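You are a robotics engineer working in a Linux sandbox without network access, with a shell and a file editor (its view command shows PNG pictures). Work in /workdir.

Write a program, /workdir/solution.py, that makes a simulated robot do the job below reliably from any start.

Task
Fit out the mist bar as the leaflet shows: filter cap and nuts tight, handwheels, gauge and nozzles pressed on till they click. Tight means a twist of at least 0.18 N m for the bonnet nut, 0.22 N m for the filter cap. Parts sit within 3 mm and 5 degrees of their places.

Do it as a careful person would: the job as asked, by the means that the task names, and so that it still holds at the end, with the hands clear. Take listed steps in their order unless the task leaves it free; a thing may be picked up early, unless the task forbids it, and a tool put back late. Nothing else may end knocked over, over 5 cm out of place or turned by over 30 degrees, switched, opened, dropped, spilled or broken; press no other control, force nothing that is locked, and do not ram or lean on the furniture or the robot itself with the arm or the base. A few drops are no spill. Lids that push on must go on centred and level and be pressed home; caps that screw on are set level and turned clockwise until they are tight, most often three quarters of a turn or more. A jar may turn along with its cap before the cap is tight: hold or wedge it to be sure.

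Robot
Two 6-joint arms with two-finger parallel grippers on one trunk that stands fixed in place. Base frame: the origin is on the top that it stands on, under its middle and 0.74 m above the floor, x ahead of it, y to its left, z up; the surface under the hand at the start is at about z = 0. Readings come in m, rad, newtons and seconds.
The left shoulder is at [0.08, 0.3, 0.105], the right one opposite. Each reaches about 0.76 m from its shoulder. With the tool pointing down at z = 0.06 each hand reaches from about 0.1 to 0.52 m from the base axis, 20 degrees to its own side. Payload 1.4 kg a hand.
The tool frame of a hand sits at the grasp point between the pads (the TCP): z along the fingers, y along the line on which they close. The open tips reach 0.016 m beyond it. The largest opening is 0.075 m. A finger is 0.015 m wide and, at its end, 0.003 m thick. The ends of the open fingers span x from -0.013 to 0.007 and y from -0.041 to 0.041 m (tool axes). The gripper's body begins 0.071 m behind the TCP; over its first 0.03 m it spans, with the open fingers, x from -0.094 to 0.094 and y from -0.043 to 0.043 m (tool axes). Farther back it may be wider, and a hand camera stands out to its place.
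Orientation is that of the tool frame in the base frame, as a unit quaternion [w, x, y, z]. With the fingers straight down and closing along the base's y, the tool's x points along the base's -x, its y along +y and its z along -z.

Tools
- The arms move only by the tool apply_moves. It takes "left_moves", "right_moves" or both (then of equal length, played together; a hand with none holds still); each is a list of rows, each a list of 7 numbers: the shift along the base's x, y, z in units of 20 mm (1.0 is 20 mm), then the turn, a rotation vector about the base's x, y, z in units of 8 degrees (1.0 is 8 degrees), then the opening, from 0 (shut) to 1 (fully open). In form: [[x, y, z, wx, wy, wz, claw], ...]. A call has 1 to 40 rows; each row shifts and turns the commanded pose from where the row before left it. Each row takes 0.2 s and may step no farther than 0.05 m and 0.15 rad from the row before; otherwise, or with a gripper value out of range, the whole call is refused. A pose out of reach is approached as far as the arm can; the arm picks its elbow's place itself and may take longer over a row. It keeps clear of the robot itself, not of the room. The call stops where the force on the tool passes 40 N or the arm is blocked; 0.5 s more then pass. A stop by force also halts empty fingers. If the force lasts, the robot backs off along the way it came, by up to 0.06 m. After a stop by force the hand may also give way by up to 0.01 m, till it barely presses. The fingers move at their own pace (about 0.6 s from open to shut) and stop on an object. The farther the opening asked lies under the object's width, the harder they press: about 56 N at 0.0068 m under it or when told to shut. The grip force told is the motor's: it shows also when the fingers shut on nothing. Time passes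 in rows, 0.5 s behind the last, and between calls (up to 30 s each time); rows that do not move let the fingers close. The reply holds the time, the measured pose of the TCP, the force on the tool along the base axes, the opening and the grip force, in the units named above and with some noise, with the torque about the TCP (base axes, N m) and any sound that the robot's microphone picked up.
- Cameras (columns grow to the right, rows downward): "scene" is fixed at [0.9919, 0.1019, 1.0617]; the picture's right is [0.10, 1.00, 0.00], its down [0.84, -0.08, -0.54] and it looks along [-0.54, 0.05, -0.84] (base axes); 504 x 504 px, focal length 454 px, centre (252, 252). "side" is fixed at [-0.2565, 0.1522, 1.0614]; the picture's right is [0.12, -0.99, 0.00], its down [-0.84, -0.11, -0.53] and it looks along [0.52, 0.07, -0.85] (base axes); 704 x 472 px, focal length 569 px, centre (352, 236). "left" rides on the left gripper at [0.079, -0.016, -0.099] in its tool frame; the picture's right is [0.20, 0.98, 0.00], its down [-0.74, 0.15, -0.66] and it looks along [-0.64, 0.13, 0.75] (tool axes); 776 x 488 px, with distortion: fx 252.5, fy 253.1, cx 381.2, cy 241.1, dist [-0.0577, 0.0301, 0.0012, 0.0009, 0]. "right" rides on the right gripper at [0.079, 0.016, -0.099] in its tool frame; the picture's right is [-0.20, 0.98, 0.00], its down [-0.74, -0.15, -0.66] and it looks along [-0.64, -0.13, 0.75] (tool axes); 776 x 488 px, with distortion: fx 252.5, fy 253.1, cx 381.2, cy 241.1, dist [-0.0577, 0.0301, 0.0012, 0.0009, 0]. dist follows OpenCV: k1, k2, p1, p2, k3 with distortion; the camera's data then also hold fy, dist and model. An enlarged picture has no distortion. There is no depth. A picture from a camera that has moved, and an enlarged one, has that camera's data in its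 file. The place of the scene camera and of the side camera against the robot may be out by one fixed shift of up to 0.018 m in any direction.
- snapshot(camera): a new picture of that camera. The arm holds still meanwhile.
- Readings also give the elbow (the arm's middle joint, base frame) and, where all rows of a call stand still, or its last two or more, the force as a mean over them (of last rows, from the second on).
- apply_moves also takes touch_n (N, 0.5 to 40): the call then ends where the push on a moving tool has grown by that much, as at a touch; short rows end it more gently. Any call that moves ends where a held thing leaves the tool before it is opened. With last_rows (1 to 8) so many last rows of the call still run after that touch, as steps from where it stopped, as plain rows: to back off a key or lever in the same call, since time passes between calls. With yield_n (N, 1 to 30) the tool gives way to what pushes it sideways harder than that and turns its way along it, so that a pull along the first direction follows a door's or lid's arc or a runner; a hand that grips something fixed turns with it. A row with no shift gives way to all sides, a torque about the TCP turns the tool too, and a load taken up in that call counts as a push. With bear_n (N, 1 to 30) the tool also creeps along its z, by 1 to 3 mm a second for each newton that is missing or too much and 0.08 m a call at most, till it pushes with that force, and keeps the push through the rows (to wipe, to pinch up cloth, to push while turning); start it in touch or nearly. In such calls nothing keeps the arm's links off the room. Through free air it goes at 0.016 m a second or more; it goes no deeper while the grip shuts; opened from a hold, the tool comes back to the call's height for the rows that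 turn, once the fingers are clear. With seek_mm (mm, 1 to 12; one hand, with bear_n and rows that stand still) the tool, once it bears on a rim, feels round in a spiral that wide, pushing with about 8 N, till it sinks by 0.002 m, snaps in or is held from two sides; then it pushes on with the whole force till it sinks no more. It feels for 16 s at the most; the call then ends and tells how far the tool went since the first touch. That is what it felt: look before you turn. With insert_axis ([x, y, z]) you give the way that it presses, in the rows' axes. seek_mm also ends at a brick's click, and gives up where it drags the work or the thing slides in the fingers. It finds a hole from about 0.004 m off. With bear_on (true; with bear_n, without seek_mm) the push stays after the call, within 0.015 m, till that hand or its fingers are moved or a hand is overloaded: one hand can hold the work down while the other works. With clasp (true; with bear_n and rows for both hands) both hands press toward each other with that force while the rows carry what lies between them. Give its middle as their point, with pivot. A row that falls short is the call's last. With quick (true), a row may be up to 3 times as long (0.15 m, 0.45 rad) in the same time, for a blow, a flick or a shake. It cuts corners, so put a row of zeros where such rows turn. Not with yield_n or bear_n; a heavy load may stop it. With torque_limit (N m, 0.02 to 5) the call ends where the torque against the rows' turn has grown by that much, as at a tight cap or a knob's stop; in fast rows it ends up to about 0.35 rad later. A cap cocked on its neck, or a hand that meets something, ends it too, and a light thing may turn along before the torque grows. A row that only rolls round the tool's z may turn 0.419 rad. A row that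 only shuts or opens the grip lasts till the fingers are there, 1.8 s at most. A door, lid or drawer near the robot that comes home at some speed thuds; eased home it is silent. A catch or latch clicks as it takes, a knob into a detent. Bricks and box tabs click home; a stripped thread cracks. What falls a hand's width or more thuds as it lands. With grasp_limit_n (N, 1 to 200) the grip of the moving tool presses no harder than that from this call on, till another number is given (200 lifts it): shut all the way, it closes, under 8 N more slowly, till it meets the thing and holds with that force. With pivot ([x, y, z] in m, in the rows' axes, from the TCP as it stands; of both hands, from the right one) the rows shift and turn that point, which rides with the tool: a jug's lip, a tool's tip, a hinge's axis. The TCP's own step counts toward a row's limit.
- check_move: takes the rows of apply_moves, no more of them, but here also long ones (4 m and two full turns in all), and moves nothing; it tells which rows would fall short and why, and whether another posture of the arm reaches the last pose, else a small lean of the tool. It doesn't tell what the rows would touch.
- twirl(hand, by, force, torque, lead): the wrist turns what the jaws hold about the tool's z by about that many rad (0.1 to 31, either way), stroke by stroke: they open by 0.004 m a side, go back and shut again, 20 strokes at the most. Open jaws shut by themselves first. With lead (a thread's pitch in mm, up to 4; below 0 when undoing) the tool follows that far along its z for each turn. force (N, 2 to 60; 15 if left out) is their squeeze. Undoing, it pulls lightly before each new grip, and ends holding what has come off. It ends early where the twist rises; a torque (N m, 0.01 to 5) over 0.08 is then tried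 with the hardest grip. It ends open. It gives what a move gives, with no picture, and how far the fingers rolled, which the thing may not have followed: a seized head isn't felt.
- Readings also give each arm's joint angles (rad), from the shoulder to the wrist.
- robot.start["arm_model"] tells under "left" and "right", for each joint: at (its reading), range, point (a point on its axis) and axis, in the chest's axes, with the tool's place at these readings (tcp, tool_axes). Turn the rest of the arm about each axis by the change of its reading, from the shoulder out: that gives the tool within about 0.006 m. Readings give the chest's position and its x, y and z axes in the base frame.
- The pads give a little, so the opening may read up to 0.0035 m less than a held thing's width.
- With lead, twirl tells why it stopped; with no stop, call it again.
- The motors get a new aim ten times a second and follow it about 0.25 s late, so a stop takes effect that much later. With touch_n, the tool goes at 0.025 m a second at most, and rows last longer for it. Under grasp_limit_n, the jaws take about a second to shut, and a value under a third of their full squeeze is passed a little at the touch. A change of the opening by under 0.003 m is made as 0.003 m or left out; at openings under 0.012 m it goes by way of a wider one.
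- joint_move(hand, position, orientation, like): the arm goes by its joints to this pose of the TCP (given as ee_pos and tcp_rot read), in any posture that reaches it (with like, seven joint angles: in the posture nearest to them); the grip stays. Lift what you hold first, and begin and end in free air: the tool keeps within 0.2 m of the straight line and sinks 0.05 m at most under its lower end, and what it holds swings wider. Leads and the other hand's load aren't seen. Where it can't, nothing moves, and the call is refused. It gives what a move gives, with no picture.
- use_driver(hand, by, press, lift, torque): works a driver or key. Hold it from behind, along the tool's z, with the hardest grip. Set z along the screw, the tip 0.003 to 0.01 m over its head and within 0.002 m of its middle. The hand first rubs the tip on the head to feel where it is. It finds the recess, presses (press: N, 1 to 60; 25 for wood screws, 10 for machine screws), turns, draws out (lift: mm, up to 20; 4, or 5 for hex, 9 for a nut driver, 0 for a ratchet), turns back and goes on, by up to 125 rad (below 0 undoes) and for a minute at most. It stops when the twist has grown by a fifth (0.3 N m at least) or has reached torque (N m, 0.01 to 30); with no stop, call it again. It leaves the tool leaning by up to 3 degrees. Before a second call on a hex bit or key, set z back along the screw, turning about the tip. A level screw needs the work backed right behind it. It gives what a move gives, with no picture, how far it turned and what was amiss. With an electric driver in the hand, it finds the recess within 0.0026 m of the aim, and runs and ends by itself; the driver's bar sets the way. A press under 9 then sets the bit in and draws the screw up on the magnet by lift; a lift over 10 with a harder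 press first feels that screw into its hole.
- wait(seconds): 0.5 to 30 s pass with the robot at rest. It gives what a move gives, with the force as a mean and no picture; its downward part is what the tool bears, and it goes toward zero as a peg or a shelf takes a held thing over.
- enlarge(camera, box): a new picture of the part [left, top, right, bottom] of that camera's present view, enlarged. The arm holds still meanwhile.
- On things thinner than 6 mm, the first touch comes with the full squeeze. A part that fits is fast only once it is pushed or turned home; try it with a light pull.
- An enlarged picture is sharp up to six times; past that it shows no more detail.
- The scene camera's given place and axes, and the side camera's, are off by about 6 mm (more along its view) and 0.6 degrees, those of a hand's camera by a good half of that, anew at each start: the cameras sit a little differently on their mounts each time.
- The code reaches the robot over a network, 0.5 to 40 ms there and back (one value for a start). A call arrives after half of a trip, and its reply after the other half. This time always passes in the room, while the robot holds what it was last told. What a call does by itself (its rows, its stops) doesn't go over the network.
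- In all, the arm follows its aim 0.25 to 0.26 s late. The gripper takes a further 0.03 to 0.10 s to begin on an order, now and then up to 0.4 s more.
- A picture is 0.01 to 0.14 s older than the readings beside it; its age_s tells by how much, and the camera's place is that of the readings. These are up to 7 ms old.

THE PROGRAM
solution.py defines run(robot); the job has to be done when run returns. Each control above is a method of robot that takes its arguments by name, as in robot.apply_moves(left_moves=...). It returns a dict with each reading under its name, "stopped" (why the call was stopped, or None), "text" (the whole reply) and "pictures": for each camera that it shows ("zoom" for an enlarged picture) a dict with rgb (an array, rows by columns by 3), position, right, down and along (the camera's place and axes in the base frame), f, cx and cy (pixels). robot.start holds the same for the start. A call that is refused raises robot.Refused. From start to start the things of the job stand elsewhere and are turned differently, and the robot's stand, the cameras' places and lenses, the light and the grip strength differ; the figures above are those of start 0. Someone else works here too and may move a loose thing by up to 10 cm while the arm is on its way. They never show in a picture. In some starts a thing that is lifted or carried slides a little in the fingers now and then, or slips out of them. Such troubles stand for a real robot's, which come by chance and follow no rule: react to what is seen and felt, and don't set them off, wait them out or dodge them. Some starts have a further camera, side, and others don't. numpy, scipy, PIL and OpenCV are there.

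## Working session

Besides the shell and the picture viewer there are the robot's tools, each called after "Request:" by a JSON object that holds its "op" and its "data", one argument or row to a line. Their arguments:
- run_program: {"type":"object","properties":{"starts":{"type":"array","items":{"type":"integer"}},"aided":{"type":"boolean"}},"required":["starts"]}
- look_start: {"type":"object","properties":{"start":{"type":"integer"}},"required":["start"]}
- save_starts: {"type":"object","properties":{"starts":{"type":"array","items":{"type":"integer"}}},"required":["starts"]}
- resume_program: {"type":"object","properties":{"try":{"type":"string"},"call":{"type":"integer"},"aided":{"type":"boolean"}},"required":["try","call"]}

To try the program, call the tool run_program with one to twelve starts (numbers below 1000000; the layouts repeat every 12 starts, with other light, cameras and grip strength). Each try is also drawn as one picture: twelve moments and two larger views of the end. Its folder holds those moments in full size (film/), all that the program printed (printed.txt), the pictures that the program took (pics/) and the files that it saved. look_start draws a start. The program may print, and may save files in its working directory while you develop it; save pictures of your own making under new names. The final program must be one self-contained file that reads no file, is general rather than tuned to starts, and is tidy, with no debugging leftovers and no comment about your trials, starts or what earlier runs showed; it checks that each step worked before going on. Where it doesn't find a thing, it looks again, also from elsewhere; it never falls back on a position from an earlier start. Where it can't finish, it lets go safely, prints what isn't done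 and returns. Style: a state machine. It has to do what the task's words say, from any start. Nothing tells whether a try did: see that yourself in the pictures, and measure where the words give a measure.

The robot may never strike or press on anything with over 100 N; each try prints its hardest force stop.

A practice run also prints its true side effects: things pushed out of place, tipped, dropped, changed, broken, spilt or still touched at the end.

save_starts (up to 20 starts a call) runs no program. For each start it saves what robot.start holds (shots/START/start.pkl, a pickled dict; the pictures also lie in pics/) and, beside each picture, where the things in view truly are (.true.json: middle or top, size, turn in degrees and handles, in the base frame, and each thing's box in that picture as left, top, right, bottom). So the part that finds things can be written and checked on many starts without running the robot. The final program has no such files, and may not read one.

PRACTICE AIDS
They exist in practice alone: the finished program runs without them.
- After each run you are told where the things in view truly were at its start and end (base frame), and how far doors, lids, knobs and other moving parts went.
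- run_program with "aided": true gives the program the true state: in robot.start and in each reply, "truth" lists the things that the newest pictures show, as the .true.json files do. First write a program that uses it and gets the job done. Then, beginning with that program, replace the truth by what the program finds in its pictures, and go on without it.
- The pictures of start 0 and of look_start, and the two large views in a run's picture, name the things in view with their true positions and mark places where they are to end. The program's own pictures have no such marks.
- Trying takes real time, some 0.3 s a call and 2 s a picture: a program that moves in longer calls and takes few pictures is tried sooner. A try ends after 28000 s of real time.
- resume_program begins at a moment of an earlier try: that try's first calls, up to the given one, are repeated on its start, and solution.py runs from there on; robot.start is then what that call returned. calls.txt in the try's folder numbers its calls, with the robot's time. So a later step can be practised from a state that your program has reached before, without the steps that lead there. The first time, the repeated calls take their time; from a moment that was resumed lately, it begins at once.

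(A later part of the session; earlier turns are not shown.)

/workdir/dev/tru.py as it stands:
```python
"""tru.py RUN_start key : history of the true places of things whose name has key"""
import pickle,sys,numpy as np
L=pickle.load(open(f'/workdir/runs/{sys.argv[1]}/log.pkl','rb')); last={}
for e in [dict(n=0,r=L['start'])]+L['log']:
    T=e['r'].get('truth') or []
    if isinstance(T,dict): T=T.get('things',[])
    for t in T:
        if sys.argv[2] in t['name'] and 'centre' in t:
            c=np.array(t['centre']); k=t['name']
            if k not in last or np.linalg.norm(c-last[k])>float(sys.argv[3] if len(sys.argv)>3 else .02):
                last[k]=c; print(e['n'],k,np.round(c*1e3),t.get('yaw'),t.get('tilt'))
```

Request:
{"op": "run_program", "data": {
  "starts": [48,49,50,51,52,53,54,55,56,57,58,59],
  "aided": true
}}

```text
start 48: the program ran to its end; ended at 2954 s after 1485 calls; force stops 0; side effects: none; picture: runs/048_start48/film.png
truly, at the start (base frame, m): valve cartridge middle [0.51, 0.036, 0.029], turned -9.0 degrees; valve cartridge middle [0.272, 0.087, 0.029], turned 44.0 degrees; valve cartridge middle [0.351, -0.147, 0.029], turned -65.0 degrees; valve cartridge middle [0.368, -0.069, 0.029], turned 32.0 degrees; filter screen middle [0.367, 0.513, 0.031], turned -134.0 degrees; sealing ring middle [0.75, 0.312, 0.031], turned -146.0 degrees; bonnet nut middle [0.292, 0.164, 0.008], turned -31.0 degrees; red handwheel middle [0.285, 0.283, 0.008], turned 165.0 degrees; blue mist nozzle middle [0.189, 0.042, 0.009], turned 128.0 degrees; bonnet nut middle [0.221, 0.127, 0.008], turned 142.0 degrees; red handwheel middle [0.522, 0.398, 0.008], turned 20.0 degrees; orange mist nozzle middle [0.415, -0.02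, 0.009], turned -139.0 degrees; bonnet nut middle [0.155, -0.032, 0.008], turned -79.0 degrees; red handwheel middle [0.428, 0.277, 0.008], turned 141.0 degrees; orange mist nozzle middle [0.22, -0.012, 0.009], turned -20.0 degrees; bonnet nut middle [0.136, 0.209, 0.008], turned 161.0 degrees
truly, at the end (base frame, m): valve cartridge middle [0.318, 0.036, 0.069], turned 72.0 degrees; valve cartridge middle [0.417, 0.135, 0.069], turned 53.0 degrees; valve cartridge middle [0.368, 0.085, 0.069], turned 25.0 degrees; valve cartridge middle [0.467, 0.184, 0.069], turned -179.0 degrees; filter screen middle [0.562, 0.28, 0.071], turned -115.0 degrees; sealing ring middle [0.563, 0.279, 0.069], turned -147.0 degrees; bonnet nut middle [0.467, 0.184, 0.065], turned -35.0 degrees; red handwheel middle [0.467, 0.184, 0.096], turned -166.0 degrees; blue mist nozzle middle [0.514, 0.137, 0.076], turned 89.0 degrees; bonnet nut middle [0.368, 0.085, 0.065], turned 76.0 degrees; red handwheel middle [0.318, 0.036, 0.096], turned 100.0 degrees; orange mist nozzle middle [0.414, 0.038, 0.075], turned 165.0 degrees; bonnet nut middle [0.417, 0.134, 0.065], turned 87.0 degrees; red handwheel middle [0.368, 0.085, 0.096], turned -70.0 degrees; orange mist nozzle middle [0.465, 0.088, 0.075], turned 170.0 degrees; bonnet nut middle [0.318, 0.035, 0.065], turned 176.0 degrees
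Not done: gauge

start 49: the program ran to its end; ended at 2624 s after 1456 calls; force stops 0; side effects: none; picture: runs/048_start49/film.png
truly, at the start (base frame, m): valve cartridge middle [0.2, -0.006, 0.029], turned -45.0 degrees; valve cartridge middle [0.048, 0.174, 0.029], turned 9.0 degrees; valve cartridge middle [0.561, -0.036, 0.029], turned 59.0 degrees; valve cartridge middle [0.462, 0.116, 0.029], turned 135.0 degrees; filter screen middle [0.453, 0.348, 0.031], turned -111.0 degrees; sealing ring middle [0.364, 0.656, 0.031], turned -108.0 degrees; bonnet nut middle [0.107, 0.502, 0.008], turned -53.0 degrees; red handwheel middle [0.152, 0.436, 0.008], turned -156.0 degrees; blue mist nozzle middle [0.432, 0.266, 0.009], turned 8.0 degrees; bonnet nut middle [0.154, 0.345, 0.008], turned 50.0 degrees; red handwheel middle [0.433, 0.192, 0.008], turned 68.0 degrees; orange mist nozzle middle [0.349, -0.174, 0.009], turned -1.0 degrees; bonnet nut middle [0.19, 0.06, 0.008], turned -3.0 degrees; red handwheel middle [0.143, 0.269, 0.008], turned 159.0 degrees; orange mist nozzle middle [0.485, -0.005, 0.009], turned -147.0 degrees; bonnet nut middle [0.219, 0.204, 0.008], turned -130.0 degrees
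truly, at the end (base frame, m): valve cartridge middle [0.3, 0.15, 0.069], turned -6.0 degrees; valve cartridge middle [0.3, 0.29, 0.069], turned -171.0 degrees; valve cartridge middle [0.3, 0.36, 0.07], turned 139.0 degrees; valve cartridge middle [0.3, 0.22, 0.069], turned -146.0 degrees; filter screen middle [0.3, 0.496, 0.071], turned -51.0 degrees; sealing ring middle [0.3, 0.494, 0.069], turned 176.0 degrees; bonnet nut middle [0.3, 0.22, 0.065], turned -22.0 degrees; red handwheel middle [0.3, 0.36, 0.096], turned -56.0 degrees; blue mist nozzle middle [0.367, 0.359, 0.075], turned -51.0 degrees; bonnet nut middle [0.3, 0.29, 0.065], turned 24.0 degrees; red handwheel middle [0.3, 0.22, 0.096], turned 48.0 degrees; orange mist nozzle middle [0.367, 0.221, 0.076], turned -160.0 degrees; bonnet nut middle [0.3, 0.36, 0.065], turned -178.0 degrees; red handwheel middle [0.3, 0.29, 0.096], turned 100.0 degrees; orange mist nozzle middle [0.366, 0.289, 0.075], turned -176.0 degrees; bonnet nut middle [0.3, 0.15, 0.065], turned 86.0 degrees
All parts are fitted.

start 50: the program ran to its end; ended at 2721 s after 1416 calls; force stops 0; side effects: none; picture: runs/048_start50/film.png
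truly, at the start (base frame, m): valve cartridge middle [0.284, 0.063, 0.029], turned -126.0 degrees; valve cartridge middle [0.319, 0.256, 0.029], turned 96.0 degrees; valve cartridge middle [0.162, 0.28, 0.029], turned -30.0 degrees; valve cartridge middle [0.335, -0.136, 0.029], turned 169.0 degrees; filter screen middle [0.408, 0.315, 0.031], turned 56.0 degrees; sealing ring middle [0.799, 0.322, 0.031], turned -110.0 degrees; bonnet nut middle [0.478, 0.099, 0.008], turned 24.0 degrees; red handwheel middle [0.223, 0.31, 0.008], turned -119.0 degrees; blue mist nozzle middle [0.208, 0.2, 0.009], turned -161.0 degrees; bonnet nut middle [0.339, 0.377, 0.008], turned 104.0 degrees; red handwheel middle [0.526, 0.422, 0.008], turned 2.0 degrees; orange mist nozzle middle [0.138, 0.074, 0.009], turned -78.0 degrees; bonnet nut middle [0.133, 0.228, 0.008], turned -44.0 degrees; red handwheel middle [0.441, 0.507, 0.008], turned -172.0 degrees; orange mist nozzle middle [0.236, 0.094, 0.009], turned 88.0 degrees; bonnet nut middle [0.316, -0.247, 0.008], turned 138.0 degrees
truly, at the end (base frame, m): valve cartridge middle [0.417, 0.205, 0.069], turned 88.0 degrees; valve cartridge middle [0.467, 0.255, 0.069], turned 74.0 degrees; valve cartridge middle [0.367, 0.156, 0.069], turned -10.0 degrees; valve cartridge middle [0.318, 0.106, 0.069], turned -162.0 degrees; filter screen middle [0.562, 0.35, 0.071], turned 76.0 degrees; sealing ring middle [0.561, 0.35, 0.069], turned -173.0 degrees; bonnet nut middle [0.417, 0.205, 0.065], turned 169.0 degrees; red handwheel middle [0.417, 0.205, 0.096], turned -90.0 degrees; blue mist nozzle middle [0.365, 0.06, 0.075], turned -138.0 degrees; bonnet nut middle [0.467, 0.255, 0.065], turned 57.0 degrees; red handwheel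 middle [0.367, 0.156, 0.096], turned -27.0 degrees; orange mist nozzle middle [0.415, 0.109, 0.075], turned -180.0 degrees; bonnet nut middle [0.368, 0.156, 0.065], turned 9.0 degrees; red handwheel middle [0.467, 0.255, 0.096], turned 158.0 degrees; orange mist nozzle middle [0.465, 0.16, 0.075], turned -62.0 degrees; bonnet nut middle [0.318, 0.106, 0.065], turned -141.0 degrees
All parts are fitted.

start 51: the program ran to its end; ended at 2549 s after 1349 calls; force stops 0; side effects: none; picture: runs/048_start51/film.png
truly, at the start (base frame, m): valve cartridge middle [0.494, -0.529, 0.029], turned 173.0 degrees; valve cartridge middle [0.34, -0.651, 0.029], turned 0.0 degrees; valve cartridge middle [0.314, -0.561, 0.029], turned -149.0 degrees; valve cartridge middle [0.25, -0.559, 0.029], turned -121.0 degrees; filter screen middle [0.571, -0.01, 0.031], turned 50.0 degrees; sealing ring middle [0.433, -0.03, 0.031], turned -88.0 degrees; bonnet nut middle [0.348, -0.049, 0.008], turned -43.0 degrees; red handwheel middle [0.11, -0.456, 0.008], turned 112.0 degrees; blue mist nozzle middle [0.278, -0.413, 0.014], turned -180.0 degrees; bonnet nut middle [0.122, -0.169, 0.008], turned -6.0 degrees; red handwheel middle [0.148, -0.039, 0.008], turned -177.0 degrees; orange mist nozzle middle [0.467, -0.401, 0.009], turned 25.0 degrees; bonnet nut middle [0.274, -0.634, 0.008], turned 93.0 degrees; red handwheel middle [0.242, -0.271, 0.008], turned 74.0 degrees; orange mist nozzle middle [0.133, -0.583, 0.009], turned -20.0 degrees; bonnet nut middle [0.566, -0.681, 0.008], turned -5.0 degrees
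truly, at the end (base frame, m): valve cartridge middle [0.35, -0.36, 0.069], turned 92.0 degrees; valve cartridge middle [0.35, -0.43, 0.069], turned 129.0 degrees; valve cartridge middle [0.349, -0.5, 0.069], turned -40.0 degrees; valve cartridge middle [0.35, -0.29, 0.069], turned -131.0 degrees; filter screen middle [0.351, -0.154, 0.071], turned 20.0 degrees; sealing ring middle [0.35, -0.156, 0.069], turned -120.0 degrees; bonnet nut middle [0.35, -0.5, 0.065], turned -52.0 degrees; red handwheel middle [0.35, -0.29, 0.096], turned -118.0 degrees; blue mist nozzle middle [0.417, -0.5, 0.075], turned -137.0 degrees; bonnet nut middle [0.35, -0.36, 0.065], turned -52.0 degrees; red handwheel middle [0.35, -0.36, 0.096], turned -148.0 degrees; orange mist nozzle middle [0.416, -0.36, 0.075], turned -63.0 degrees; bonnet nut middle [0.35, -0.43, 0.065], turned -112.0 degrees; red handwheel middle [0.349, -0.5, 0.096], turned -15.0 degrees; orange mist nozzle middle [0.417, -0.43, 0.075], turned -148.0 degrees; bonnet nut middle [0.35, -0.29, 0.065], turned 97.0 degrees
All parts are fitted.

start 52: the program ran to its end; ended at 2216 s after 1168 calls; force stops 0; side effects: none; picture: runs/048_start52/film.png
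truly, at the start (base frame, m): valve cartridge middle [0.202, -0.336, 0.029], turned 117.0 degrees; valve cartridge middle [0.501, -0.397, 0.029], turned -178.0 degrees; valve cartridge middle [0.535, -0.657, 0.029], turned 101.0 degrees; valve cartridge middle [0.301, -0.402, 0.029], turned 169.0 degrees; filter screen middle [0.413, 0.181, 0.031], turned 62.0 degrees; sealing ring middle [0.489, 0.089, 0.031], turned -86.0 degrees; bonnet nut middle [0.143, -0.137, 0.008], turned 55.0 degrees; red handwheel middle [0.393, 0.063, 0.008], turned -86.0 degrees; blue mist nozzle middle [0.506, -0.546, 0.009], turned -3.0 degrees; bonnet nut middle [0.494, -0.301, 0.008], turned 102.0 degrees; red handwheel middle [0.252, -0.146, 0.008], turned -125.0 degrees; orange mist nozzle middle [0.546, -0.707, 0.009], turned 1.0 degrees; bonnet nut middle [0.126, -0.425, 0.008], turned -139.0 degrees; red handwheel middle [0.135, 0.032, 0.008], turned 37.0 degrees; orange mist nozzle middle [0.546, -0.538, 0.009], turned 85.0 degrees; bonnet nut middle [0.266, -0.531, 0.008], turned -1.0 degrees
truly, at the end (base frame, m): valve cartridge middle [0.35, -0.19, 0.069], turned -153.0 degrees; valve cartridge middle [0.35, -0.26, 0.069], turned -127.0 degrees; valve cartridge middle [0.35, -0.33, 0.069], turned -131.0 degrees; valve cartridge middle [0.35, -0.4, 0.069], turned -6.0 degrees; filter screen middle [0.35, -0.055, 0.071], turned 82.0 degrees; sealing ring middle [0.489, 0.089, 0.031], turned -86.0 degrees; bonnet nut middle [0.35, -0.26, 0.065], turned 58.0 degrees; red handwheel middle [0.35, -0.26, 0.096], turned 53.0 degrees; blue mist nozzle middle [0.416, -0.19, 0.075], turned -128.0 degrees; bonnet nut middle [0.35, -0.4, 0.065], turned 68.0 degrees; red handwheel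 middle [0.35, -0.33, 0.096], turned 156.0 degrees; orange mist nozzle middle [0.417, -0.26, 0.075], turned 2.0 degrees; bonnet nut middle [0.35, -0.33, 0.065], turned -49.0 degrees; red handwheel middle [0.35, -0.19, 0.096], turned 78.0 degrees; orange mist nozzle middle [0.416, -0.33, 0.075], turned -162.0 degrees; bonnet nut middle [0.35, -0.19, 0.065], turned 83.0 degrees
Not done: filter screen, sealing ring, filter cap

start 53: the program ran to its end; ended at 2762 s after 1485 calls; force stops 0; side effects: none; picture: runs/048_start53/film.png
truly, at the start (base frame, m): valve cartridge middle [0.827, -0.26, 0.029], turned -66.0 degrees; valve cartridge middle [0.784, -0.233, 0.029], turned -40.0 degrees; valve cartridge middle [0.622, -0.259, 0.029], turned 180.0 degrees; valve cartridge middle [0.58, -0.438, 0.029], turned -50.0 degrees; filter screen middle [0.364, 0.257, 0.031], turned 72.0 degrees; sealing ring middle [0.175, 0.059, 0.031], turned -45.0 degrees; bonnet nut middle [0.31, -0.515, 0.008], turned 113.0 degrees; red handwheel middle [0.204, -0.199, 0.008], turned 28.0 degrees; blue mist nozzle middle [0.397, -0.565, 0.009], turned -48.0 degrees; bonnet nut middle [0.364, -0.368, 0.008], turned 94.0 degrees; red handwheel middle [0.341, -0.277, 0.008], turned -55.0 degrees; orange mist nozzle middle [0.75, -0.285, 0.009], turned -4.0 degrees; bonnet nut middle [0.405, -0.311, 0.008], turned 47.0 degrees; red handwheel middle [0.261, -0.239, 0.008], turned -106.0 degrees; orange mist nozzle middle [0.652, -0.519, 0.009], turned 55.0 degrees; bonnet nut middle [0.42, -0.471, 0.008], turned 13.0 degrees
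truly, at the end (base frame, m): valve cartridge middle [0.382, -0.17, 0.069], turned 103.0 degrees; valve cartridge middle [0.432, -0.219, 0.069], turned 10.0 degrees; valve cartridge middle [0.481, -0.269, 0.069], turned 149.0 degrees; valve cartridge middle [0.531, -0.318, 0.069], turned -51.0 degrees; filter screen middle [0.286, -0.074, 0.071], turned 33.0 degrees; sealing ring middle [0.287, -0.075, 0.069], turned -135.0 degrees; bonnet nut middle [0.53, -0.318, 0.065], turned -104.0 degrees; red handwheel middle [0.481, -0.269, 0.096], turned 37.0 degrees; blue mist nozzle middle [0.577, -0.272, 0.075], turned 120.0 degrees; bonnet nut middle [0.481, -0.269, 0.065], turned 168.0 degrees; red handwheel middle [0.531, -0.318, 0.096], turned -85.0 degrees; orange mist nozzle middle [0.528, -0.223, 0.075], turned -108.0 degrees; bonnet nut middle [0.382, -0.17, 0.065], turned -82.0 degrees; red handwheel middle [0.432, -0.219, 0.096], turned -96.0 degrees; orange mist nozzle middle [0.478, -0.172, 0.075], turned -156.0 degrees; bonnet nut middle [0.431, -0.219, 0.065], turned 109.0 degrees
All parts are fitted.

start 54: the program ran to its end; ended at 2526 s after 1335 calls; force stops 0; side effects: none; picture: runs/048_start54/film.png
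truly, at the start (base frame, m): valve cartridge middle [0.599, -0.626, 0.029], turned -43.0 degrees; valve cartridge middle [0.284, -0.382, 0.029], turned -150.0 degrees; valve cartridge middle [0.33, -0.638, 0.029], turned 156.0 degrees; valve cartridge middle [0.484, -0.582, 0.029], turned -95.0 degrees; filter screen middle [0.513, -0.147, 0.031], turned -178.0 degrees; sealing ring middle [0.459, 0.061, 0.031], turned -103.0 degrees; bonnet nut middle [0.256, -0.275, 0.008], turned 88.0 degrees; red handwheel middle [0.143, -0.08, 0.008], turned -80.0 degrees; blue mist nozzle middle [0.139, -0.43, 0.009], turned -106.0 degrees; bonnet nut middle [0.204, -0.087, 0.008], turned -101.0 degrees; red handwheel middle [0.261, -0.189, 0.008], turned 118.0 degrees; orange mist nozzle middle [0.577, -0.509, 0.009], turned 42.0 degrees; bonnet nut middle [0.257, -0.462, 0.008], turned 171.0 degrees; red handwheel middle [0.184, -0.204, 0.008], turned -121.0 degrees; orange mist nozzle middle [0.463, -0.364, 0.009], turned -81.0 degrees; bonnet nut middle [0.214, -0.549, 0.008], turned -21.0 degrees
truly, at the end (base frame, m): valve cartridge middle [0.35, -0.33, 0.069], turned -44.0 degrees; valve cartridge middle [0.35, -0.19, 0.069], turned -60.0 degrees; valve cartridge middle [0.35, -0.4, 0.069], turned 25.0 degrees; valve cartridge middle [0.35, -0.26, 0.069], turned -27.0 degrees; filter screen middle [0.35, -0.055, 0.071], turned -117.0 degrees; sealing ring middle [0.35, -0.056, 0.069], turned -165.0 degrees; bonnet nut middle [0.35, -0.26, 0.065], turned -100.0 degrees; red handwheel middle [0.35, -0.4, 0.096], turned -30.0 degrees; blue mist nozzle middle [0.416, -0.191, 0.075], turned -79.0 degrees; bonnet nut middle [0.35, -0.4, 0.065], turned 21.0 degrees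; red handwheel middle [0.35, -0.33, 0.096], turned 29.0 degrees; orange mist nozzle middle [0.416, -0.26, 0.075], turned -141.0 degrees; bonnet nut middle [0.35, -0.19, 0.065], turned 55.0 degrees; red handwheel middle [0.35, -0.26, 0.096], turned -70.0 degrees; orange mist nozzle middle [0.416, -0.33, 0.075], turned -83.0 degrees; bonnet nut middle [0.35, -0.33, 0.065], turned 62.0 degrees
All parts are fitted.

start 55: the program ran to its end; ended at 2614 s after 1372 calls; force stops 0; side effects: none; picture: runs/048_start55/film.png
truly, at the start (base frame, m): valve cartridge middle [0.101, -0.128, 0.029], turned -15.0 degrees; valve cartridge middle [0.154, 0.329, 0.029], turned 69.0 degrees; valve cartridge middle [0.193, -0.214, 0.029], turned -123.0 degrees; valve cartridge middle [0.071, 0.05, 0.029], turned 124.0 degrees; filter screen middle [0.618, 0.424, 0.031], turned -125.0 degrees; sealing ring middle [0.759, 0.355, 0.031], turned -121.0 degrees; bonnet nut middle [0.29, 0.309, 0.008], turned -180.0 degrees; red handwheel middle [0.377, 0.292, 0.008], turned -45.0 degrees; blue mist nozzle middle [0.262, 0.088, 0.009], turned -128.0 degrees; bonnet nut middle [0.367, 0.387, 0.008], turned 121.0 degrees; red handwheel middle [0.485, 0.459, 0.008], turned -150.0 degrees; orange mist nozzle middle [0.386, -0.136, 0.009], turned 38.0 degrees; bonnet nut middle [0.163, 0.17, 0.008], turned 61.0 degrees; red handwheel middle [0.418, 0.344, 0.008], turned -175.0 degrees; orange mist nozzle middle [0.327, -0.131, 0.009], turned -177.0 degrees; bonnet nut middle [0.165, 0.253, 0.008], turned 30.0 degrees
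truly, at the end (base frame, m): valve cartridge middle [0.467, 0.255, 0.069], turned 24.0 degrees; valve cartridge middle [0.318, 0.106, 0.069], turned 177.0 degrees; valve cartridge middle [0.367, 0.156, 0.069], turned -44.0 degrees; filter screen middle [0.562, 0.35, 0.071], turned -115.0 degrees; sealing ring middle [0.562, 0.349, 0.069], turned -99.0 degrees; bonnet nut middle [0.467, 0.255, 0.065], turned 126.0 degrees; red handwheel middle [0.367, 0.156, 0.096], turned -14.0 degrees; blue mist nozzle middle [0.365, 0.059, 0.075], turned -153.0 degrees; bonnet nut middle [0.417, 0.205, 0.065], turned 40.0 degrees; red handwheel middle [0.417, 0.205, 0.096], turned 19.0 degrees; orange mist nozzle middle [0.414, 0.109, 0.075], turned 91.0 degrees; bonnet nut middle [0.368, 0.156, 0.065], turned 123.0 degrees; red handwheel middle [0.467, 0.255, 0.096], turned -166.0 degrees; orange mist nozzle middle [0.464, 0.158, 0.075], turned -70.0 degrees; bonnet nut middle [0.318, 0.106, 0.065], turned 42.0 degrees; red handwheel middle [0.318, 0.106, 0.096], turned -32.0 degrees
All parts are fitted.

start 56: the program ran to its end; ended at 2747 s after 1504 calls; force stops 0; side effects: none; picture: runs/048_start56/film.png
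truly, at the start (base frame, m): valve cartridge middle [0.222, -0.463, 0.029], turned 147.0 degrees; valve cartridge middle [0.096, -0.535, 0.029], turned 169.0 degrees; valve cartridge middle [0.26, -0.598, 0.029], turned -17.0 degrees; valve cartridge middle [0.444, -0.808, 0.029], turned 102.0 degrees; filter screen middle [0.472, -0.162, 0.031], turned 75.0 degrees; sealing ring middle [0.424, -0.023, 0.031], turned -98.0 degrees; bonnet nut middle [0.273, -0.335, 0.008], turned -163.0 degrees; red handwheel middle [0.15, 0.012, 0.008], turned 20.0 degrees; blue mist nozzle middle [0.478, -0.469, 0.009], turned -60.0 degrees; bonnet nut middle [0.177, -0.358, 0.008], turned -7.0 degrees; red handwheel middle [0.487, -0.244, 0.008], turned 141.0 degrees; orange mist nozzle middle [0.495, -0.737, 0.009], turned -95.0 degrees; bonnet nut middle [0.568, -0.614, 0.008], turned -163.0 degrees; red handwheel middle [0.298, 0.086, 0.008], turned 86.0 degrees; orange mist nozzle middle [0.584, -0.718, 0.009], turned 173.0 degrees; bonnet nut middle [0.167, -0.58, 0.008], turned 122.0 degrees
truly, at the end (base frame, m): valve cartridge middle [0.35, -0.5, 0.069], turned -62.0 degrees; valve cartridge middle [0.35, -0.36, 0.069], turned -32.0 degrees; valve cartridge middle [0.35, -0.43, 0.069], turned 92.0 degrees; valve cartridge middle [0.349, -0.29, 0.069], turned 169.0 degrees; filter screen middle [0.349, -0.156, 0.071], turned -15.0 degrees; sealing ring middle [0.351, -0.155, 0.069], turned -61.0 degrees; bonnet nut middle [0.35, -0.36, 0.065], turned 160.0 degrees; red handwheel middle [0.35, -0.5, 0.096], turned 119.0 degrees; blue mist nozzle middle [0.417, -0.29, 0.075], turned -93.0 degrees; bonnet nut middle [0.35, -0.5, 0.065], turned 34.0 degrees; red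 handwheel middle [0.35, -0.36, 0.096], turned 71.0 degrees; orange mist nozzle middle [0.416, -0.43, 0.075], turned -90.0 degrees; bonnet nut middle [0.35, -0.29, 0.065], turned -92.0 degrees; red handwheel middle [0.35, -0.43, 0.096], turned 47.0 degrees; orange mist nozzle middle [0.416, -0.36, 0.075], turned 140.0 degrees; bonnet nut middle [0.35, -0.43, 0.065], turned -92.0 degrees
All parts are fitted.

start 57: the program ran to its end; ended at 2755 s after 1400 calls; force stops 0; side effects: none; picture: runs/048_start57/film.png
truly, at the start (base frame, m): valve cartridge middle [0.384, -0.153, 0.029], turned -43.0 degrees; valve cartridge middle [0.394, 0.234, 0.029], turned 125.0 degrees; valve cartridge middle [0.082, 0.158, 0.029], turned -159.0 degrees; valve cartridge middle [0.365, -0.301, 0.029], turned 148.0 degrees; filter screen middle [0.558, 0.094, 0.031], turned 51.0 degrees; sealing ring middle [0.798, 0.234, 0.031], turned -120.0 degrees; bonnet nut middle [0.518, 0.035, 0.008], turned -80.0 degrees; red handwheel middle [0.476, 0.441, 0.008], turned -150.0 degrees; blue mist nozzle middle [0.408, -0.029, 0.009], turned -63.0 degrees; bonnet nut middle [0.417, 0.299, 0.008], turned 157.0 degrees; red handwheel middle [0.348, 0.345, 0.008], turned 79.0 degrees; orange mist nozzle middle [0.148, 0.053, 0.009], turned 142.0 degrees; bonnet nut middle [0.212, 0.102, 0.008], turned -9.0 degrees; red handwheel middle [0.324, 0.17, 0.008], turned -31.0 degrees; orange mist nozzle middle [0.231, 0.018, 0.04], turned 116.0 degrees; bonnet nut middle [0.314, 0.277, 0.008], turned 45.0 degrees
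truly, at the end (base frame, m): valve cartridge middle [0.318, 0.035, 0.069], turned -24.0 degrees; valve cartridge middle [0.467, 0.184, 0.069], turned 75.0 degrees; valve cartridge middle [0.417, 0.134, 0.069], turned -40.0 degrees; valve cartridge middle [0.368, 0.085, 0.069], turned 147.0 degrees; filter screen middle [0.562, 0.279, 0.071], turned 132.0 degrees; sealing ring middle [0.562, 0.28, 0.069], turned 177.0 degrees; bonnet nut middle [0.318, 0.035, 0.065], turned -48.0 degrees; red handwheel middle [0.318, 0.035, 0.096], turned 1.0 degrees; blue mist nozzle middle [0.365, -0.011, 0.075], turned -160.0 degrees; bonnet nut middle [0.417, 0.134, 0.065], turned 90.0 degrees; red handwheel middle [0.368, 0.085, 0.096], turned -12.0 degrees; orange mist nozzle middle [0.415, 0.038, 0.075], turned -110.0 degrees; bonnet nut middle [0.368, 0.085, 0.065], turned 46.0 degrees; red handwheel middle [0.417, 0.134, 0.096], turned -32.0 degrees; orange mist nozzle middle [0.464, 0.088, 0.075], turned -95.0 degrees; bonnet nut middle [0.467, 0.184, 0.065], turned -32.0 degrees
All parts are fitted.

start 58: the program ran to its end; ended at 2441 s after 1329 calls; force stops 0; side effects: none; picture: runs/048_start58/film.png
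truly, at the start (base frame, m): valve cartridge middle [0.7, -0.412, 0.029], turned 56.0 degrees; valve cartridge middle [0.752, -0.185, 0.029], turned -97.0 degrees; valve cartridge middle [0.652, -0.185, 0.029], turned 162.0 degrees; valve cartridge middle [0.526, -0.428, 0.029], turned 13.0 degrees; filter screen middle [0.226, -0.071, 0.031], turned 14.0 degrees; sealing ring middle [0.288, 0.163, 0.031], turned -32.0 degrees; bonnet nut middle [0.377, -0.192, 0.008], turned 129.0 degrees; red handwheel middle [0.222, -0.195, 0.008], turned -174.0 degrees; blue mist nozzle middle [0.575, -0.105, 0.009], turned -24.0 degrees; bonnet nut middle [0.441, -0.462, 0.008], turned 90.0 degrees; red handwheel middle [0.394, -0.349, 0.008], turned 123.0 degrees; orange mist nozzle middle [0.573, -0.479, 0.009], turned 163.0 degrees; bonnet nut middle [0.455, -0.314, 0.008], turned -30.0 degrees; red handwheel middle [0.151, -0.025, 0.008], turned -7.0 degrees; orange mist nozzle middle [0.578, -0.319, 0.009], turned -126.0 degrees; bonnet nut middle [0.285, -0.288, 0.008], turned -156.0 degrees
truly, at the end (base frame, m): valve cartridge middle [0.431, -0.149, 0.069], turned 55.0 degrees; valve cartridge middle [0.382, -0.099, 0.069], turned -127.0 degrees; valve cartridge middle [0.481, -0.199, 0.069], turned -147.0 degrees; valve cartridge middle [0.53, -0.248, 0.069], turned 102.0 degrees; filter screen middle [0.287, -0.005, 0.071], turned -56.0 degrees; sealing ring middle [0.287, -0.003, 0.069], turned -2.0 degrees; bonnet nut middle [0.382, -0.099, 0.065], turned 138.0 degrees; red handwheel middle [0.382, -0.099, 0.096], turned -23.0 degrees; blue mist nozzle middle [0.429, -0.052, 0.075], turned 133.0 degrees; bonnet nut middle [0.53, -0.247, 0.065], turned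 79.0 degrees; red handwheel middle [0.53, -0.248, 0.096], turned 132.0 degrees; orange mist nozzle middle [0.527, -0.152, 0.075], turned 97.0 degrees; bonnet nut middle [0.431, -0.148, 0.065], turned -76.0 degrees; red handwheel middle [0.431, -0.149, 0.096], turned -117.0 degrees; orange mist nozzle middle [0.478, -0.102, 0.075], turned 107.0 degrees; bonnet nut middle [0.481, -0.198, 0.065], turned -52.0 degrees
All parts are fitted.

start 59: the program ran to its end; ended at 2694 s after 1441 calls; force stops 0; side effects: none; picture: runs/048_start59/film.png
truly, at the start (base frame, m): valve cartridge middle [0.347, -0.313, 0.029], turned 34.0 degrees; valve cartridge middle [0.522, -0.421, 0.029], turned 149.0 degrees; valve cartridge middle [0.802, -0.44, 0.029], turned -35.0 degrees; valve cartridge middle [0.682, -0.376, 0.029], turned 36.0 degrees; filter screen middle [0.234, 0.168, 0.031], turned -73.0 degrees; sealing ring middle [0.186, 0.042, 0.031], turned -46.0 degrees; bonnet nut middle [0.294, -0.46, 0.008], turned 163.0 degrees; red handwheel middle [0.182, -0.299, 0.008], turned -64.0 degrees; blue mist nozzle middle [0.543, -0.333, 0.009], turned -66.0 degrees; bonnet nut middle [0.314, -0.543, 0.008], turned 20.0 degrees; red handwheel middle [0.207, -0.211, 0.008], turned 20.0 degrees; orange mist nozzle middle [0.66, -0.264, 0.009], turned -159.0 degrees; bonnet nut middle [0.297, -0.354, 0.008], turned -164.0 degrees; red handwheel middle [-0.068, -0.072, 0.008], turned -148.0 degrees; orange mist nozzle middle [0.442, -0.403, 0.009], turned -78.0 degrees; bonnet nut middle [0.463, -0.161, 0.008], turned 66.0 degrees
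truly, at the end (base frame, m): valve cartridge middle [0.46, -0.318, 0.069], turned -15.0 degrees; valve cartridge middle [0.41, -0.269, 0.069], turned 158.0 degrees; valve cartridge middle [0.311, -0.17, 0.069], turned -106.0 degrees; valve cartridge middle [0.36, -0.22, 0.069], turned 102.0 degrees; filter screen middle [0.217, -0.075, 0.071], turned 156.0 degrees; sealing ring middle [0.216, -0.073, 0.069], turned -168.0 degrees; bonnet nut middle [0.361, -0.219, 0.065], turned -26.0 degrees; red handwheel middle [0.36, -0.22, 0.096], turned -24.0 degrees; blue mist nozzle middle [0.358, -0.123, 0.076], turned -98.0 degrees; bonnet nut middle [0.46, -0.318, 0.065], turned 26.0 degrees; red handwheel middle [0.46, -0.318, 0.096], turned -159.0 degrees; orange mist nozzle middle [0.408, -0.172, 0.075], turned -142.0 degrees; bonnet nut middle [0.41, -0.269, 0.065], turned -55.0 degrees; red handwheel middle [0.41, -0.269, 0.096], turned 122.0 degrees; orange mist nozzle middle [0.457, -0.222, 0.075], turned -158.0 degrees; bonnet nut middle [0.311, -0.17, 0.065], turned 47.0 degrees
All parts are fitted.
```

```bash
cd /workdir; for s in 48 49 50 51 52 53 54 55 56 57 58 59; do echo "== $s: $(grep -a -E -o "MISSED|LOST|BAULK|SET ASIDE|LEAVE|LOOSEN|NOT THERE|GIVE UP|REFUSED|CRASH|NO WAY|cut short|no move" runs/048_start$s/log.txt | sort | uniq -c | tr '\n' ' ' | tr -s ' ')"; done; cat dev/lg.sh dev/ev.sh
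```

```text
== 48:  1 BAULK 1 GIVE UP 1 LOOSEN 4 NOT THERE 23 no move 
== 49:  10 NO WAY 1 NOT THERE 
== 50:  2 NOT THERE 
== 51:  1 BAULK 2 MISSED 1 NOT THERE 
== 52:  1 GIVE UP 
== 53:  1 BAULK 11 no move 
== 54:  1 cut short 
== 55:  5 BAULK 1 SET ASIDE 
== 56:  4 BAULK 2 MISSED 1 NOT THERE 1 SET ASIDE 
== 57:  1 NOT THERE 7 no move 
== 58:  1 MISSED 1 NOT THERE 
== 59: 
#!/bin/bash
# lg.sh RUN START from to [extra grep -v pattern]
awk -v a=$3 -v b=$4 '$1>=a && $1<=b' /workdir/runs/$1_start$2/log.txt | grep -v "^[0-9]* t[0-9]* > \|held 1 0.[6789]\| F [0-9]\| seat 0.[6-9]\|sight  $\| fitted \| bar 0.[789]\| twist ${5:+\\|$5}" | sed 's/ t[0-9]* / /' | cut -c1-140
#!/bin/bash
# ev.sh RUN START from to : events only
awk -v a=$3 -v b=$4 '$1>=a && $1<=b' /workdir/runs/$1_start$2/log.txt | grep -a -E "MOVE|MISSED|LOST|BAULK|SET|LEAVE|LOOSEN|NOT|GIVE|REFUSED|CRASH|INSPECT| gap |ring tip|ring down|cut short|no move|rethink:${5:+|$5}" | sed -e 's/ t[0-9]* / /' -e 's/ h \[[^]]*\]//' -e 's/ force [0-9.]* / /' -e 's/skew 0 //' -e 's/\.[0-9]\+\([] ]\)/\1/g' -e 's/array//g' | uniq -f1 | cut -c1-105
```

```bash
cd /workdir; grep -a -n -E "MOVE|INSPECT|GIVE UP|FITTED" runs/048_start52/log.txt | head -12 | cut -c1-260; echo; grep -a -n -E "gauge|GIVE UP|LOST|MISSED|LOOSEN|NOT THERE|BAULK" runs/048_start48/log.txt | cut -c1-220 | head -40
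```

```text
45:55 t146 MOVE filter screen [420.4 176.6 30.9] left tilt 22.5 h [0. 0. 62.] skew 0 cost 2.14 seat [-135.  0. 40.2]
96:99 t232 INSPECT filter screen felt False seen True [0.7 0.2 3.5] [0.7 0.4] TRUE [-4. -5.] z[ 40. 102.] yaw 82.0 tilt 0
110:111 t253 INSPECT filter screen felt False seen True [0.1 0.1 4.7] [0.4 0.2] TRUE [-4. -5.] z[ 40. 102.] yaw 82.0 tilt 0
124:123 t275 INSPECT filter screen felt False seen True [-0.2 -0.1 5.7] [0.6 -0.3] TRUE [-4. -5.] z[ 40. 102.] yaw 82.0 tilt 0
138:135 t297 INSPECT filter screen felt False seen True [-0.1 -0.2 5.9] [0.4 0.1] TRUE [-4. -5.] z[ 40. 102.] yaw 82.0 tilt 0
152:147 t318 INSPECT filter screen felt False seen True [-0.2 0.1 5.7] [0.5 -0. ] TRUE [-4. -5.] z[ 40. 102.] yaw 82.0 tilt 0
155:147 t318 GIVE UP ['filter screen', 'sealing ring', 'filter cap']
157:147 t318 MOVE cartridge [202.5 -340.4 29. ] right tilt 0 h [0. 0. 44.] skew 0 cost 3.4e-08 seat [0. 0. 40.5]
196:188 t385 INSPECT cartridge felt True seen True [0. 0.3 0.9] [0.2 -0.2] TRUE [-4. -3.] z[40. 99.] yaw -152.0 tilt 1
198:188 t385 FITTED cartridge
200:188 t385 MOVE cartridge [299.6 -405.2 29. ] right tilt 0 h [0. 0. 44.] skew 0 cost 9.88e-08 seat [210. 0. 40.5]
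248:233 t463 INSPECT cartridge felt True seen True [-0.1 0. -0.9] [-0. -0.3] TRUE [-5.  0.] z[41. 99.] yaw -5.0 tilt 0

3:71 t193 known 11 [('ring rack', 0), ('gauge', 2), ('sealing ring', 0)]
6:71 t193 MOVE gauge [408.4 -240.3 23.4] right tilt -34.2 skew 9.15 cost 8.96 RESCUE [133.8 94.2 0. ]
9:77 t239 again gauge 1.45 0 -0.309 [0. 0. 0.]
10:77 t239 again gauge 1.35 0 1 [7.5 14.2 0. ]
11:77 t239 again gauge 1.25 0 1 [12.3 7.1 2.8]
12:77 t239 again gauge 1.25 0 1 [14. 6.9 0.5]
13:77 t239 again gauge 1.25 0 1 [13.2 7.9 6.5]
14:77 t239 again gauge 1.25 0 1 [0.5 11.7 -0.4]
15:77 t239 again gauge 1.25 0 1 [8.2 3.4 -0.4]
16:77 t239 again gauge 1.25 0 0.919 [6. 2.9 3. ]
17:77 t239 again gauge 0 0 1 [28.3 -6.5 0. ]
19:77 t239 NOT THERE
205:204 t467 LOOSEN
1247:1115 t2258 MOVE gauge [751.1 455.1 23.7] left tilt 60 h [0. 0. 40.8] skew 0 cost 4.97 table [488.1 482.4 0. ]
1250:1120 t2282 again gauge 1.45 0.868 0.754 [-0.2 -1.5 -1. ]
1252:1122 t2284 again gauge 1.45 0.803 0.762 [0.5 1.8 0.1]
1284:1155 t2319 again gauge 1.45 0 0.0231 [0. 0. 0.]
1285:1155 t2319 again gauge 1.35 0 -0.0479 [21. -4.5 0. ]
1286:1155 t2319 again gauge 1.25 0 0.206 [9.8 -1. 11.6]
1287:1155 t2319 again gauge 1.25 0 0.152 [19.4 -7.3 8. ]
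1288:1155 t2319 again gauge 1.25 0 0.0995 [15.1 -3.9 9.1]
1289:1155 t2319 again gauge 1.25 0 0.21 [7.6 -5.7 6.4]
1290:1155 t2319 again gauge 1.25 0 0.292 [9.1 -4.2 9.3]
1291:1155 t2319 again gauge 1.25 0 0.12 [1.2 -2.9 0.3]
1292:1155 t2319 again gauge 0 0 0.271 [63.3 -2.3 0. ]
1294:1155 t2319 NOT THERE
1296:1160 t2325 MOVE gauge [408.4 -240.3 23.4] right tilt -26.1 h [0. 0. 35.5] skew 13.4 cost 9.01 table [222.3 182.5 0. ]
1299:1165 t2348 again gauge 1.45 0 0.39 [0. 0. 0.]
1300:1165 t2348 again gauge 1.35 0 0.889 [19.4 -3.7 0. ]
1301:1165 t2348 again gauge 1.25 0 0.893 [16.3 -2.6 4.4]
1302:1165 t2348 again gauge 1.25 0 0.9 [13. 1.5 2.1]
1303:1165 t2348 again gauge 1.25 0 0.899 [16.3 -1.2 -1.1]
1304:1165 t2348 again gauge 1.25 0 0.831 [9. -4.8 2.4]
1305:1165 t2348 again gauge 1.25 0 0.896 [17.5 -11.8 5.9]
1306:1165 t2348 again gauge 1.25 0 0.853 [7.7 -3.2 0.7]
1307:1165 t2348 again gauge 0 0 0.861 [41.6 -26.2 0. ]
1310:1165 t2348 MOVE gauge [427.8 -244. 23.4] right tilt 60 h [0. 0. 36.1] skew 0 cost 9.39 table [222.3 182.5 0. ]
1313:1170 t2365 again gauge 1.45 0 0.358 [0. 0. 0.]
1314:1170 t2365 again gauge 1.35 0 0.348 [19.6 -22.4 0. ]
1315:1170 t2365 again gauge 1.25 0 0.31 [6.1 -21.8 -5.5]
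```

```bash
cd /workdir; sed -n 45,110p runs/048_start52/log.txt | cut -c1-200
```

```text
55 t146 MOVE filter screen [420.4 176.6 30.9] left tilt 22.5 h [0. 0. 62.] skew 0 cost 2.14 seat [-135.  0. 40.2]
55 t146 > approach
59 t171 > aim
60 t171 again filter screen 1.45 0.666 0.486 [-1. -0.5 -2.4]
60 t171 again filter screen 1.35 0.666 0.486 [-1. -0.5 -2.4]
60 t171 again filter screen 1.25 0.66 0.488 [-1. -0.5 -2.4]
60 t171 again filter screen 1.25 0.667 0.459 [-1. -0.5 -2.4]
60 t171 again filter screen 1.25 0.662 0.502 [-1. -0.5 -2.4]
60 t171 again filter screen 1.25 0.679 0.491 [-1. -0.5 -2.4]
60 t171 again filter screen 1.25 0.678 0.473 [-1. -0.5 -2.5]
60 t171 again filter screen 1.25 0.663 0.426 [-1. -0.5 -2.4]
60 t171 again filter screen 0 0.666 0.486 [-1. -0.5 -2.4]
60 t171 seen [-0.3 -0.7 0.1] slip [-0. -0. -2.5] arm off [0.5 -1.2 2.4 -3.3 -10.6 -3.2]
60 t171 > reach
61 t176 near [-0.9 -1.5 5.5] for 5.96
66 t181    dip 5.21 left 0.358 gave 0.29 calls 3 lead 0.989
67 t182 down [-0.2 -0. 0.3] [0.8 0.7 -0.1]
67 t182 > grasp
68 t184 gap 30 width 30.6 force 21.4 [0. 0. 0. -0. -0.1 0. ]
70 t186 held 1 0.62 137 [-1.1 0.5 0.1 -8.1 -1.6 3.1] False
70 t186 sight  
70 t186 > bring
72 t191 bar 0.77 334 slip [-1.5 0.4 -1. ]
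72 t191 > align
73 t191 held 1 0.84 185 [0.3 0. -0.3 -0.3 2.3 0.1] False
73 t191 seat 0.85 53 [0.2 0.1 -0.8]
73 t191 sight [-0.1 1.9 58.5 1. -6.3] TRUE [-4. -3.] z[ 98. 161.] yaw 82.0 tilt 1
75 t194 held 1 0.84 186 [0. -0. -0. 0.6 -0. -0.2] False
75 t194 seat 0.85 53 [0.3 -0.4 -0.8]
75 t194 sight [-0.6 0.7 48.8 11. 2.7] TRUE [-4. -4.] z[ 88. 151.] yaw 82.0 tilt 0
75 t194 > enter
77 t197 nudged [-0.1 0.1 48.8 9.8 4.1]
83 t202    dip 8.83 left -0.57 gave 0.873 calls 6 lead 1.23
84 t203 dipped [-0.8 -0.3 39.1 26.3 20.5] depth 6.41
84 t203 > push_home
85 t208 F 0 [0.7 0.1 33.4 -8.3 -8. ] [-0.6 1. -2.9] 
86 t210 F 0 [0.7 0.1 25.5 -4.6 -4.8] [-2. 2.6 -3.4] 
87 t212 F 0 [0.5 0.4 12.8 -0.1 -0.8] [0.3 -0.3 0.4] 
88 t215 F 0 [0.9 0.7 9.3 -7.9 -7.6] [-4. 4.7 -5.8] 
89 t216 F 4 [0.1 0.7 4.3 1.2 0.8] [-0.4 0.2 -3.3] 
90 t218 F 4 [0.2 0.4 0.9 -0.6 -0.8] [0.2 -0.2 -3.6] 
91 t220 F 4 [0.8 0.6 0.7 -4.6 -4.2] [-0.9 1.1 -5.6] 
92 t222 F 8 [0.7 0.9 1.6 -6.1 -5. ] [-1.2 1. -10.3] 
93 t224 F 12 [0.8 0.6 2.4 -5. -7.8] [1.3 -0.9 -12.6] 
95 t226 held 1 0.75 98 [0.6 -0.3 -0.5 4.8 14.9 -1.9] False
95 t226 seat 0.58 49 [-0.1 -0.4 -1.3]
95 t226 sight [0.6 0.4 1.9 4.3 8.4] TRUE [-4. -5.] z[ 40. 102.] yaw 82.0 tilt 0
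95 t226 > release
98 t232 > inspect
99 t232 seat 0.44 33 [-0.9 -0.4 -0.5]
99 t232 fitted 1 0.889 139 [0.2 -0.7 1.5 12.4 7.3 -0. ]
99 t232 INSPECT filter screen felt False seen True [0.7 0.2 3.5] [0.7 0.4] TRUE [-4. -5.] z[ 40. 102.] yaw 82.0 tilt 0
99 t232 > retake
101 t239 > push_home
102 t240 F 0 [0.4 0.2 2.4 -1.7 -3.4] [-3.5 4.4 -4.2] 
103 t242 F 4 [0.7 0.1 3.3 -3.1 -4.2] [-2.4 3.3 -7.5] 
104 t244 F 8 [0.5 0.6 3.8 -4. -4.5] [-1.5 1.6 -10.4] 
105 t245 F 12 [0.5 0.1 4.3 -4. -4.5] [-0.3 0.7 -13.7] 
107 t247 held 1 0.72 94 [-0.1 -0.1 -0.1 1.2 14.8 -0.5] False
107 t247 seat 0.55 50 [0.8 -0.3 -0.3]
107 t247 sight [-0. -0.3 2.6 7.1 8.9] TRUE [-4. -5.] z[ 40. 102.] yaw 82.0 tilt 0
107 t247 > release
110 t253 > inspect
111 t253 seat 0.53 38 [0.2 -0.2 -1.5]
111 t253 fitted 1 0.904 142 [0.1 -0.1 2.1 7.7 4.2 -0. ]
111 t253 INSPECT filter screen felt False seen True [0.1 0.1 4.7] [0.4 0.2] TRUE [-4. -5.] z[ 40. 102.] yaw 82.0 tilt 0
```

```bash
cd /workdir; sed -n 1247,1296p runs/048_start48/log.txt | grep -v "again gauge 1.[23]" | cut -c1-200; ls runs/048_start48/s11[1-6]*; cat dev/sm.py
```

```text
1115 t2258 MOVE gauge [751.1 455.1 23.7] left tilt 60 h [0. 0. 40.8] skew 0 cost 4.97 table [488.1 482.4 0. ]
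1115 t2258 > approach
1119 t2282 > aim
1120 t2282 again gauge 1.45 0.868 0.754 [-0.2 -1.5 -1. ]
1120 t2282 seen [-0.1 -1.6 -0.3] slip [0. 0. -0.7] arm off [1.9 5.3 6.7 -3.2 -22.6 5.3]
1122 t2284 again gauge 1.45 0.803 0.762 [0.5 1.8 0.1]
1122 t2284 seen [0.4 0.3 -0.3] slip [0. 0. 0.1] arm off [-2.8 -2. -5.4 -2. 14.9 -0.3]
1122 t2284 > reach
1122 t2284    creep [0.3 1.5 -30.1] [33.2 -3.8 -1.3] [1119.9 657.5 281. 55.9] [-2.1 -8.5 -10.9 -1.6]
1123 t2285    creep [0.4 1.5 -29.9] [33. -3.9 -1.3] [1119.9 657.9 279.4 55.9] [3.7 -9. -13.8 -7.1]
1124 t2285    creep [0.4 1.7 -29.8] [32.9 -3.9 -1.6] [1120. 658. 279.4 52.7] [9.3 -9. -18.3 -9.4]
1125 t2286    creep [-0.4 1.1 -30.7] [32.7 -2.5 -1.2] [1120.3 657.4 273.7 50.9] [14.8 -8.5 -17.1 -13.2]
1126 t2287    creep [-0.3 -0.6 -30.5] [32.2 -2.1 0.5] [1121.1 658. 271.9 39.7] [19.7 -9. -19.2 -7.5]
1127 t2288    creep [-1.3 -1.3 -31.9] [32. -0.2 1. ] [1120.6 658.3 264.5 36.8] [26. -9.3 -15.6 -4.5]
1128 t2288    creep [-1.9 -1.5 -32.6] [31.8 1. 1.1] [1121.4 657.9 260.2 39. ] [30.9 -9. -11.3 -1.3]
1129 t2289    creep [-1.6 -1.4 -26.2] [25.8 0.6 1. ] [1130.6 657.7 259.9 38.7] [27.5 -8.7 -11. 4.5]
1130 t2290    creep [-2.2 -1.5 -26.7] [25.4 1.6 1. ] [1129.9 659.4 254.9 38.6] [33.9 -10.4 -6. 4.6]
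1131 t2291    creep [-2.7 -1.6 -26.1] [24.2 2.5 1. ] [1132.3 659.7 251. 38.7] [37.2 -10.8 1.7 4.5]
1132 t2291    creep [-2. -1.5 -14.2] [12.5 2.1 1. ] [1150.2 657.8 252.7 38.6] [25.1 -8.8 3.8 4.6]
1133 t2292    creep [-2. -1.4 -14. ] [12.4 2. 1. ] [1149.8 659.1 252.1 38.7] [30.8 -10.1 8.3 4.6]
1134 t2293    creep [-1.9 -1.6 -13.5] [12. 2. 1.1] [1150.7 659.3 251.9 38.9] [35.2 -10.3 12.4 4.3]
1135 t2294    creep [-1.5 -1.3 -8. ] [6.6 1.8 0.9] [1158.6 658.9 251.9 39.7] [32.5 -9.9 16.2 9.1]
1136 t2294    creep [-1.2 -1.3 -5.7] [4.5 1.6 1. ] [1161.5 659.8 253. 39.9] [32.4 -10.9 19. 8.8]
1137 t2295    creep [-0.9 -0.8 -2.9] [1.9 1.3 0.6] [1165.3 659. 254.2 43.8] [30.5 -10. 21.7 10.4]
1138 t2296    creep [-0.8 -0.8 -2.6] [1.7 1.2 0.6] [1164.8 660.4 253.1 43.9] [32.5 -11.4 26.6 10.3]
1139 t2297    creep [0.6 0.1 1.1] [0. -0.8 0. ] [1168.7 658.6 262.8 46.9] [30. -9.7 20.7 7.3]
1139 t2297 down [-0.6 -0.1 -1.1] [0.1 -0.2 0.1]
1139 t2297 > grasp
1140 t2298 gap 40.3 width 41.6 force 55.9 [-0. -0.3 -0.5 -1.8 3.3 -1.7]
1142 t2300 held 1 0.26 27 [1.7 -0.5 -0.3 1.4 17.9 -2.1] False
1142 t2300 sight  
1142 t2300 > bring
1143 t2305 > put_down
1144 t2305 held 4 0.63 58 [1. -0.4 0.7 -2. -106. -3.3] True
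1144 t2305 sight  
1150 t2314    dip 13.6 left 9.16 gave 1.48 calls 5 lead 1.69
1151 t2314 put down [-2.7 0.2 0.2]
1155 t2319 again gauge 1.45 0 0.0231 [0. 0. 0.]
1155 t2319 again gauge 0 0 0.271 [63.3 -2.3 0. ]
1155 t2319 > look_back
1155 t2319 NOT THERE
1160 t2325 > choose
1160 t2325 MOVE gauge [408.4 -240.3 23.4] right tilt -26.1 h [0. 0. 35.5] skew 13.4 cost 9.01 table [222.3 182.5 0. ]
runs/048_start48/s1115_fitted.jpg
runs/048_start48/s1115_seat.jpg
runs/048_start48/s1120_pick.jpg
runs/048_start48/s1122_pick.jpg
runs/048_start48/s1142_held.jpg
runs/048_start48/s1144_held.jpg
runs/048_start48/s1165_pick.jpg
"""sm.py RUN cols scale start:name ... : montage of debug shots"""
import sys,glob,os; sys.path.insert(0,'/workdir')
import cv2; from mont import mont
os.path.exists('/workdir/v/m.png') and os.remove('/workdir/v/m.png')
ims=[]
for a in sys.argv[4:]:
    s,ns=a.split(':')
    for n in ns.split(','):
        num=''.join(c for c in n if c.isdigit()); tag=n[len(num):]
        for f in sorted(glob.glob(f'/workdir/runs/{sys.argv[1]}_start{s}/s{int(num):04d}_{tag}*.jpg')):
            ims.append(cv2.resize(cv2.imread(f),None,fx=float(sys.argv[3]),fy=float(sys.argv[3]),interpolation=cv2.INTER_AREA))
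mont(ims,int(sys.argv[2]),'/workdir/v/m.png')
```

```bash
cd /workdir; python dev/sm.py 048 3 0.7 48:1122,1142,1144,1165 52:99; ls runs/048_start48/pics | awk -F_ '$1>=1140 && $1<=1162' | head -40 | tr '\n' ' '; python dev/tru.py 048_start48 gauge | tail
```

```text
1143_zoom.json 1143_zoom.png 1153_zoom.json 1153_zoom.png 1156_zoom.json 1156_zoom.png 1157_zoom.json 1157_zoom.png 
```

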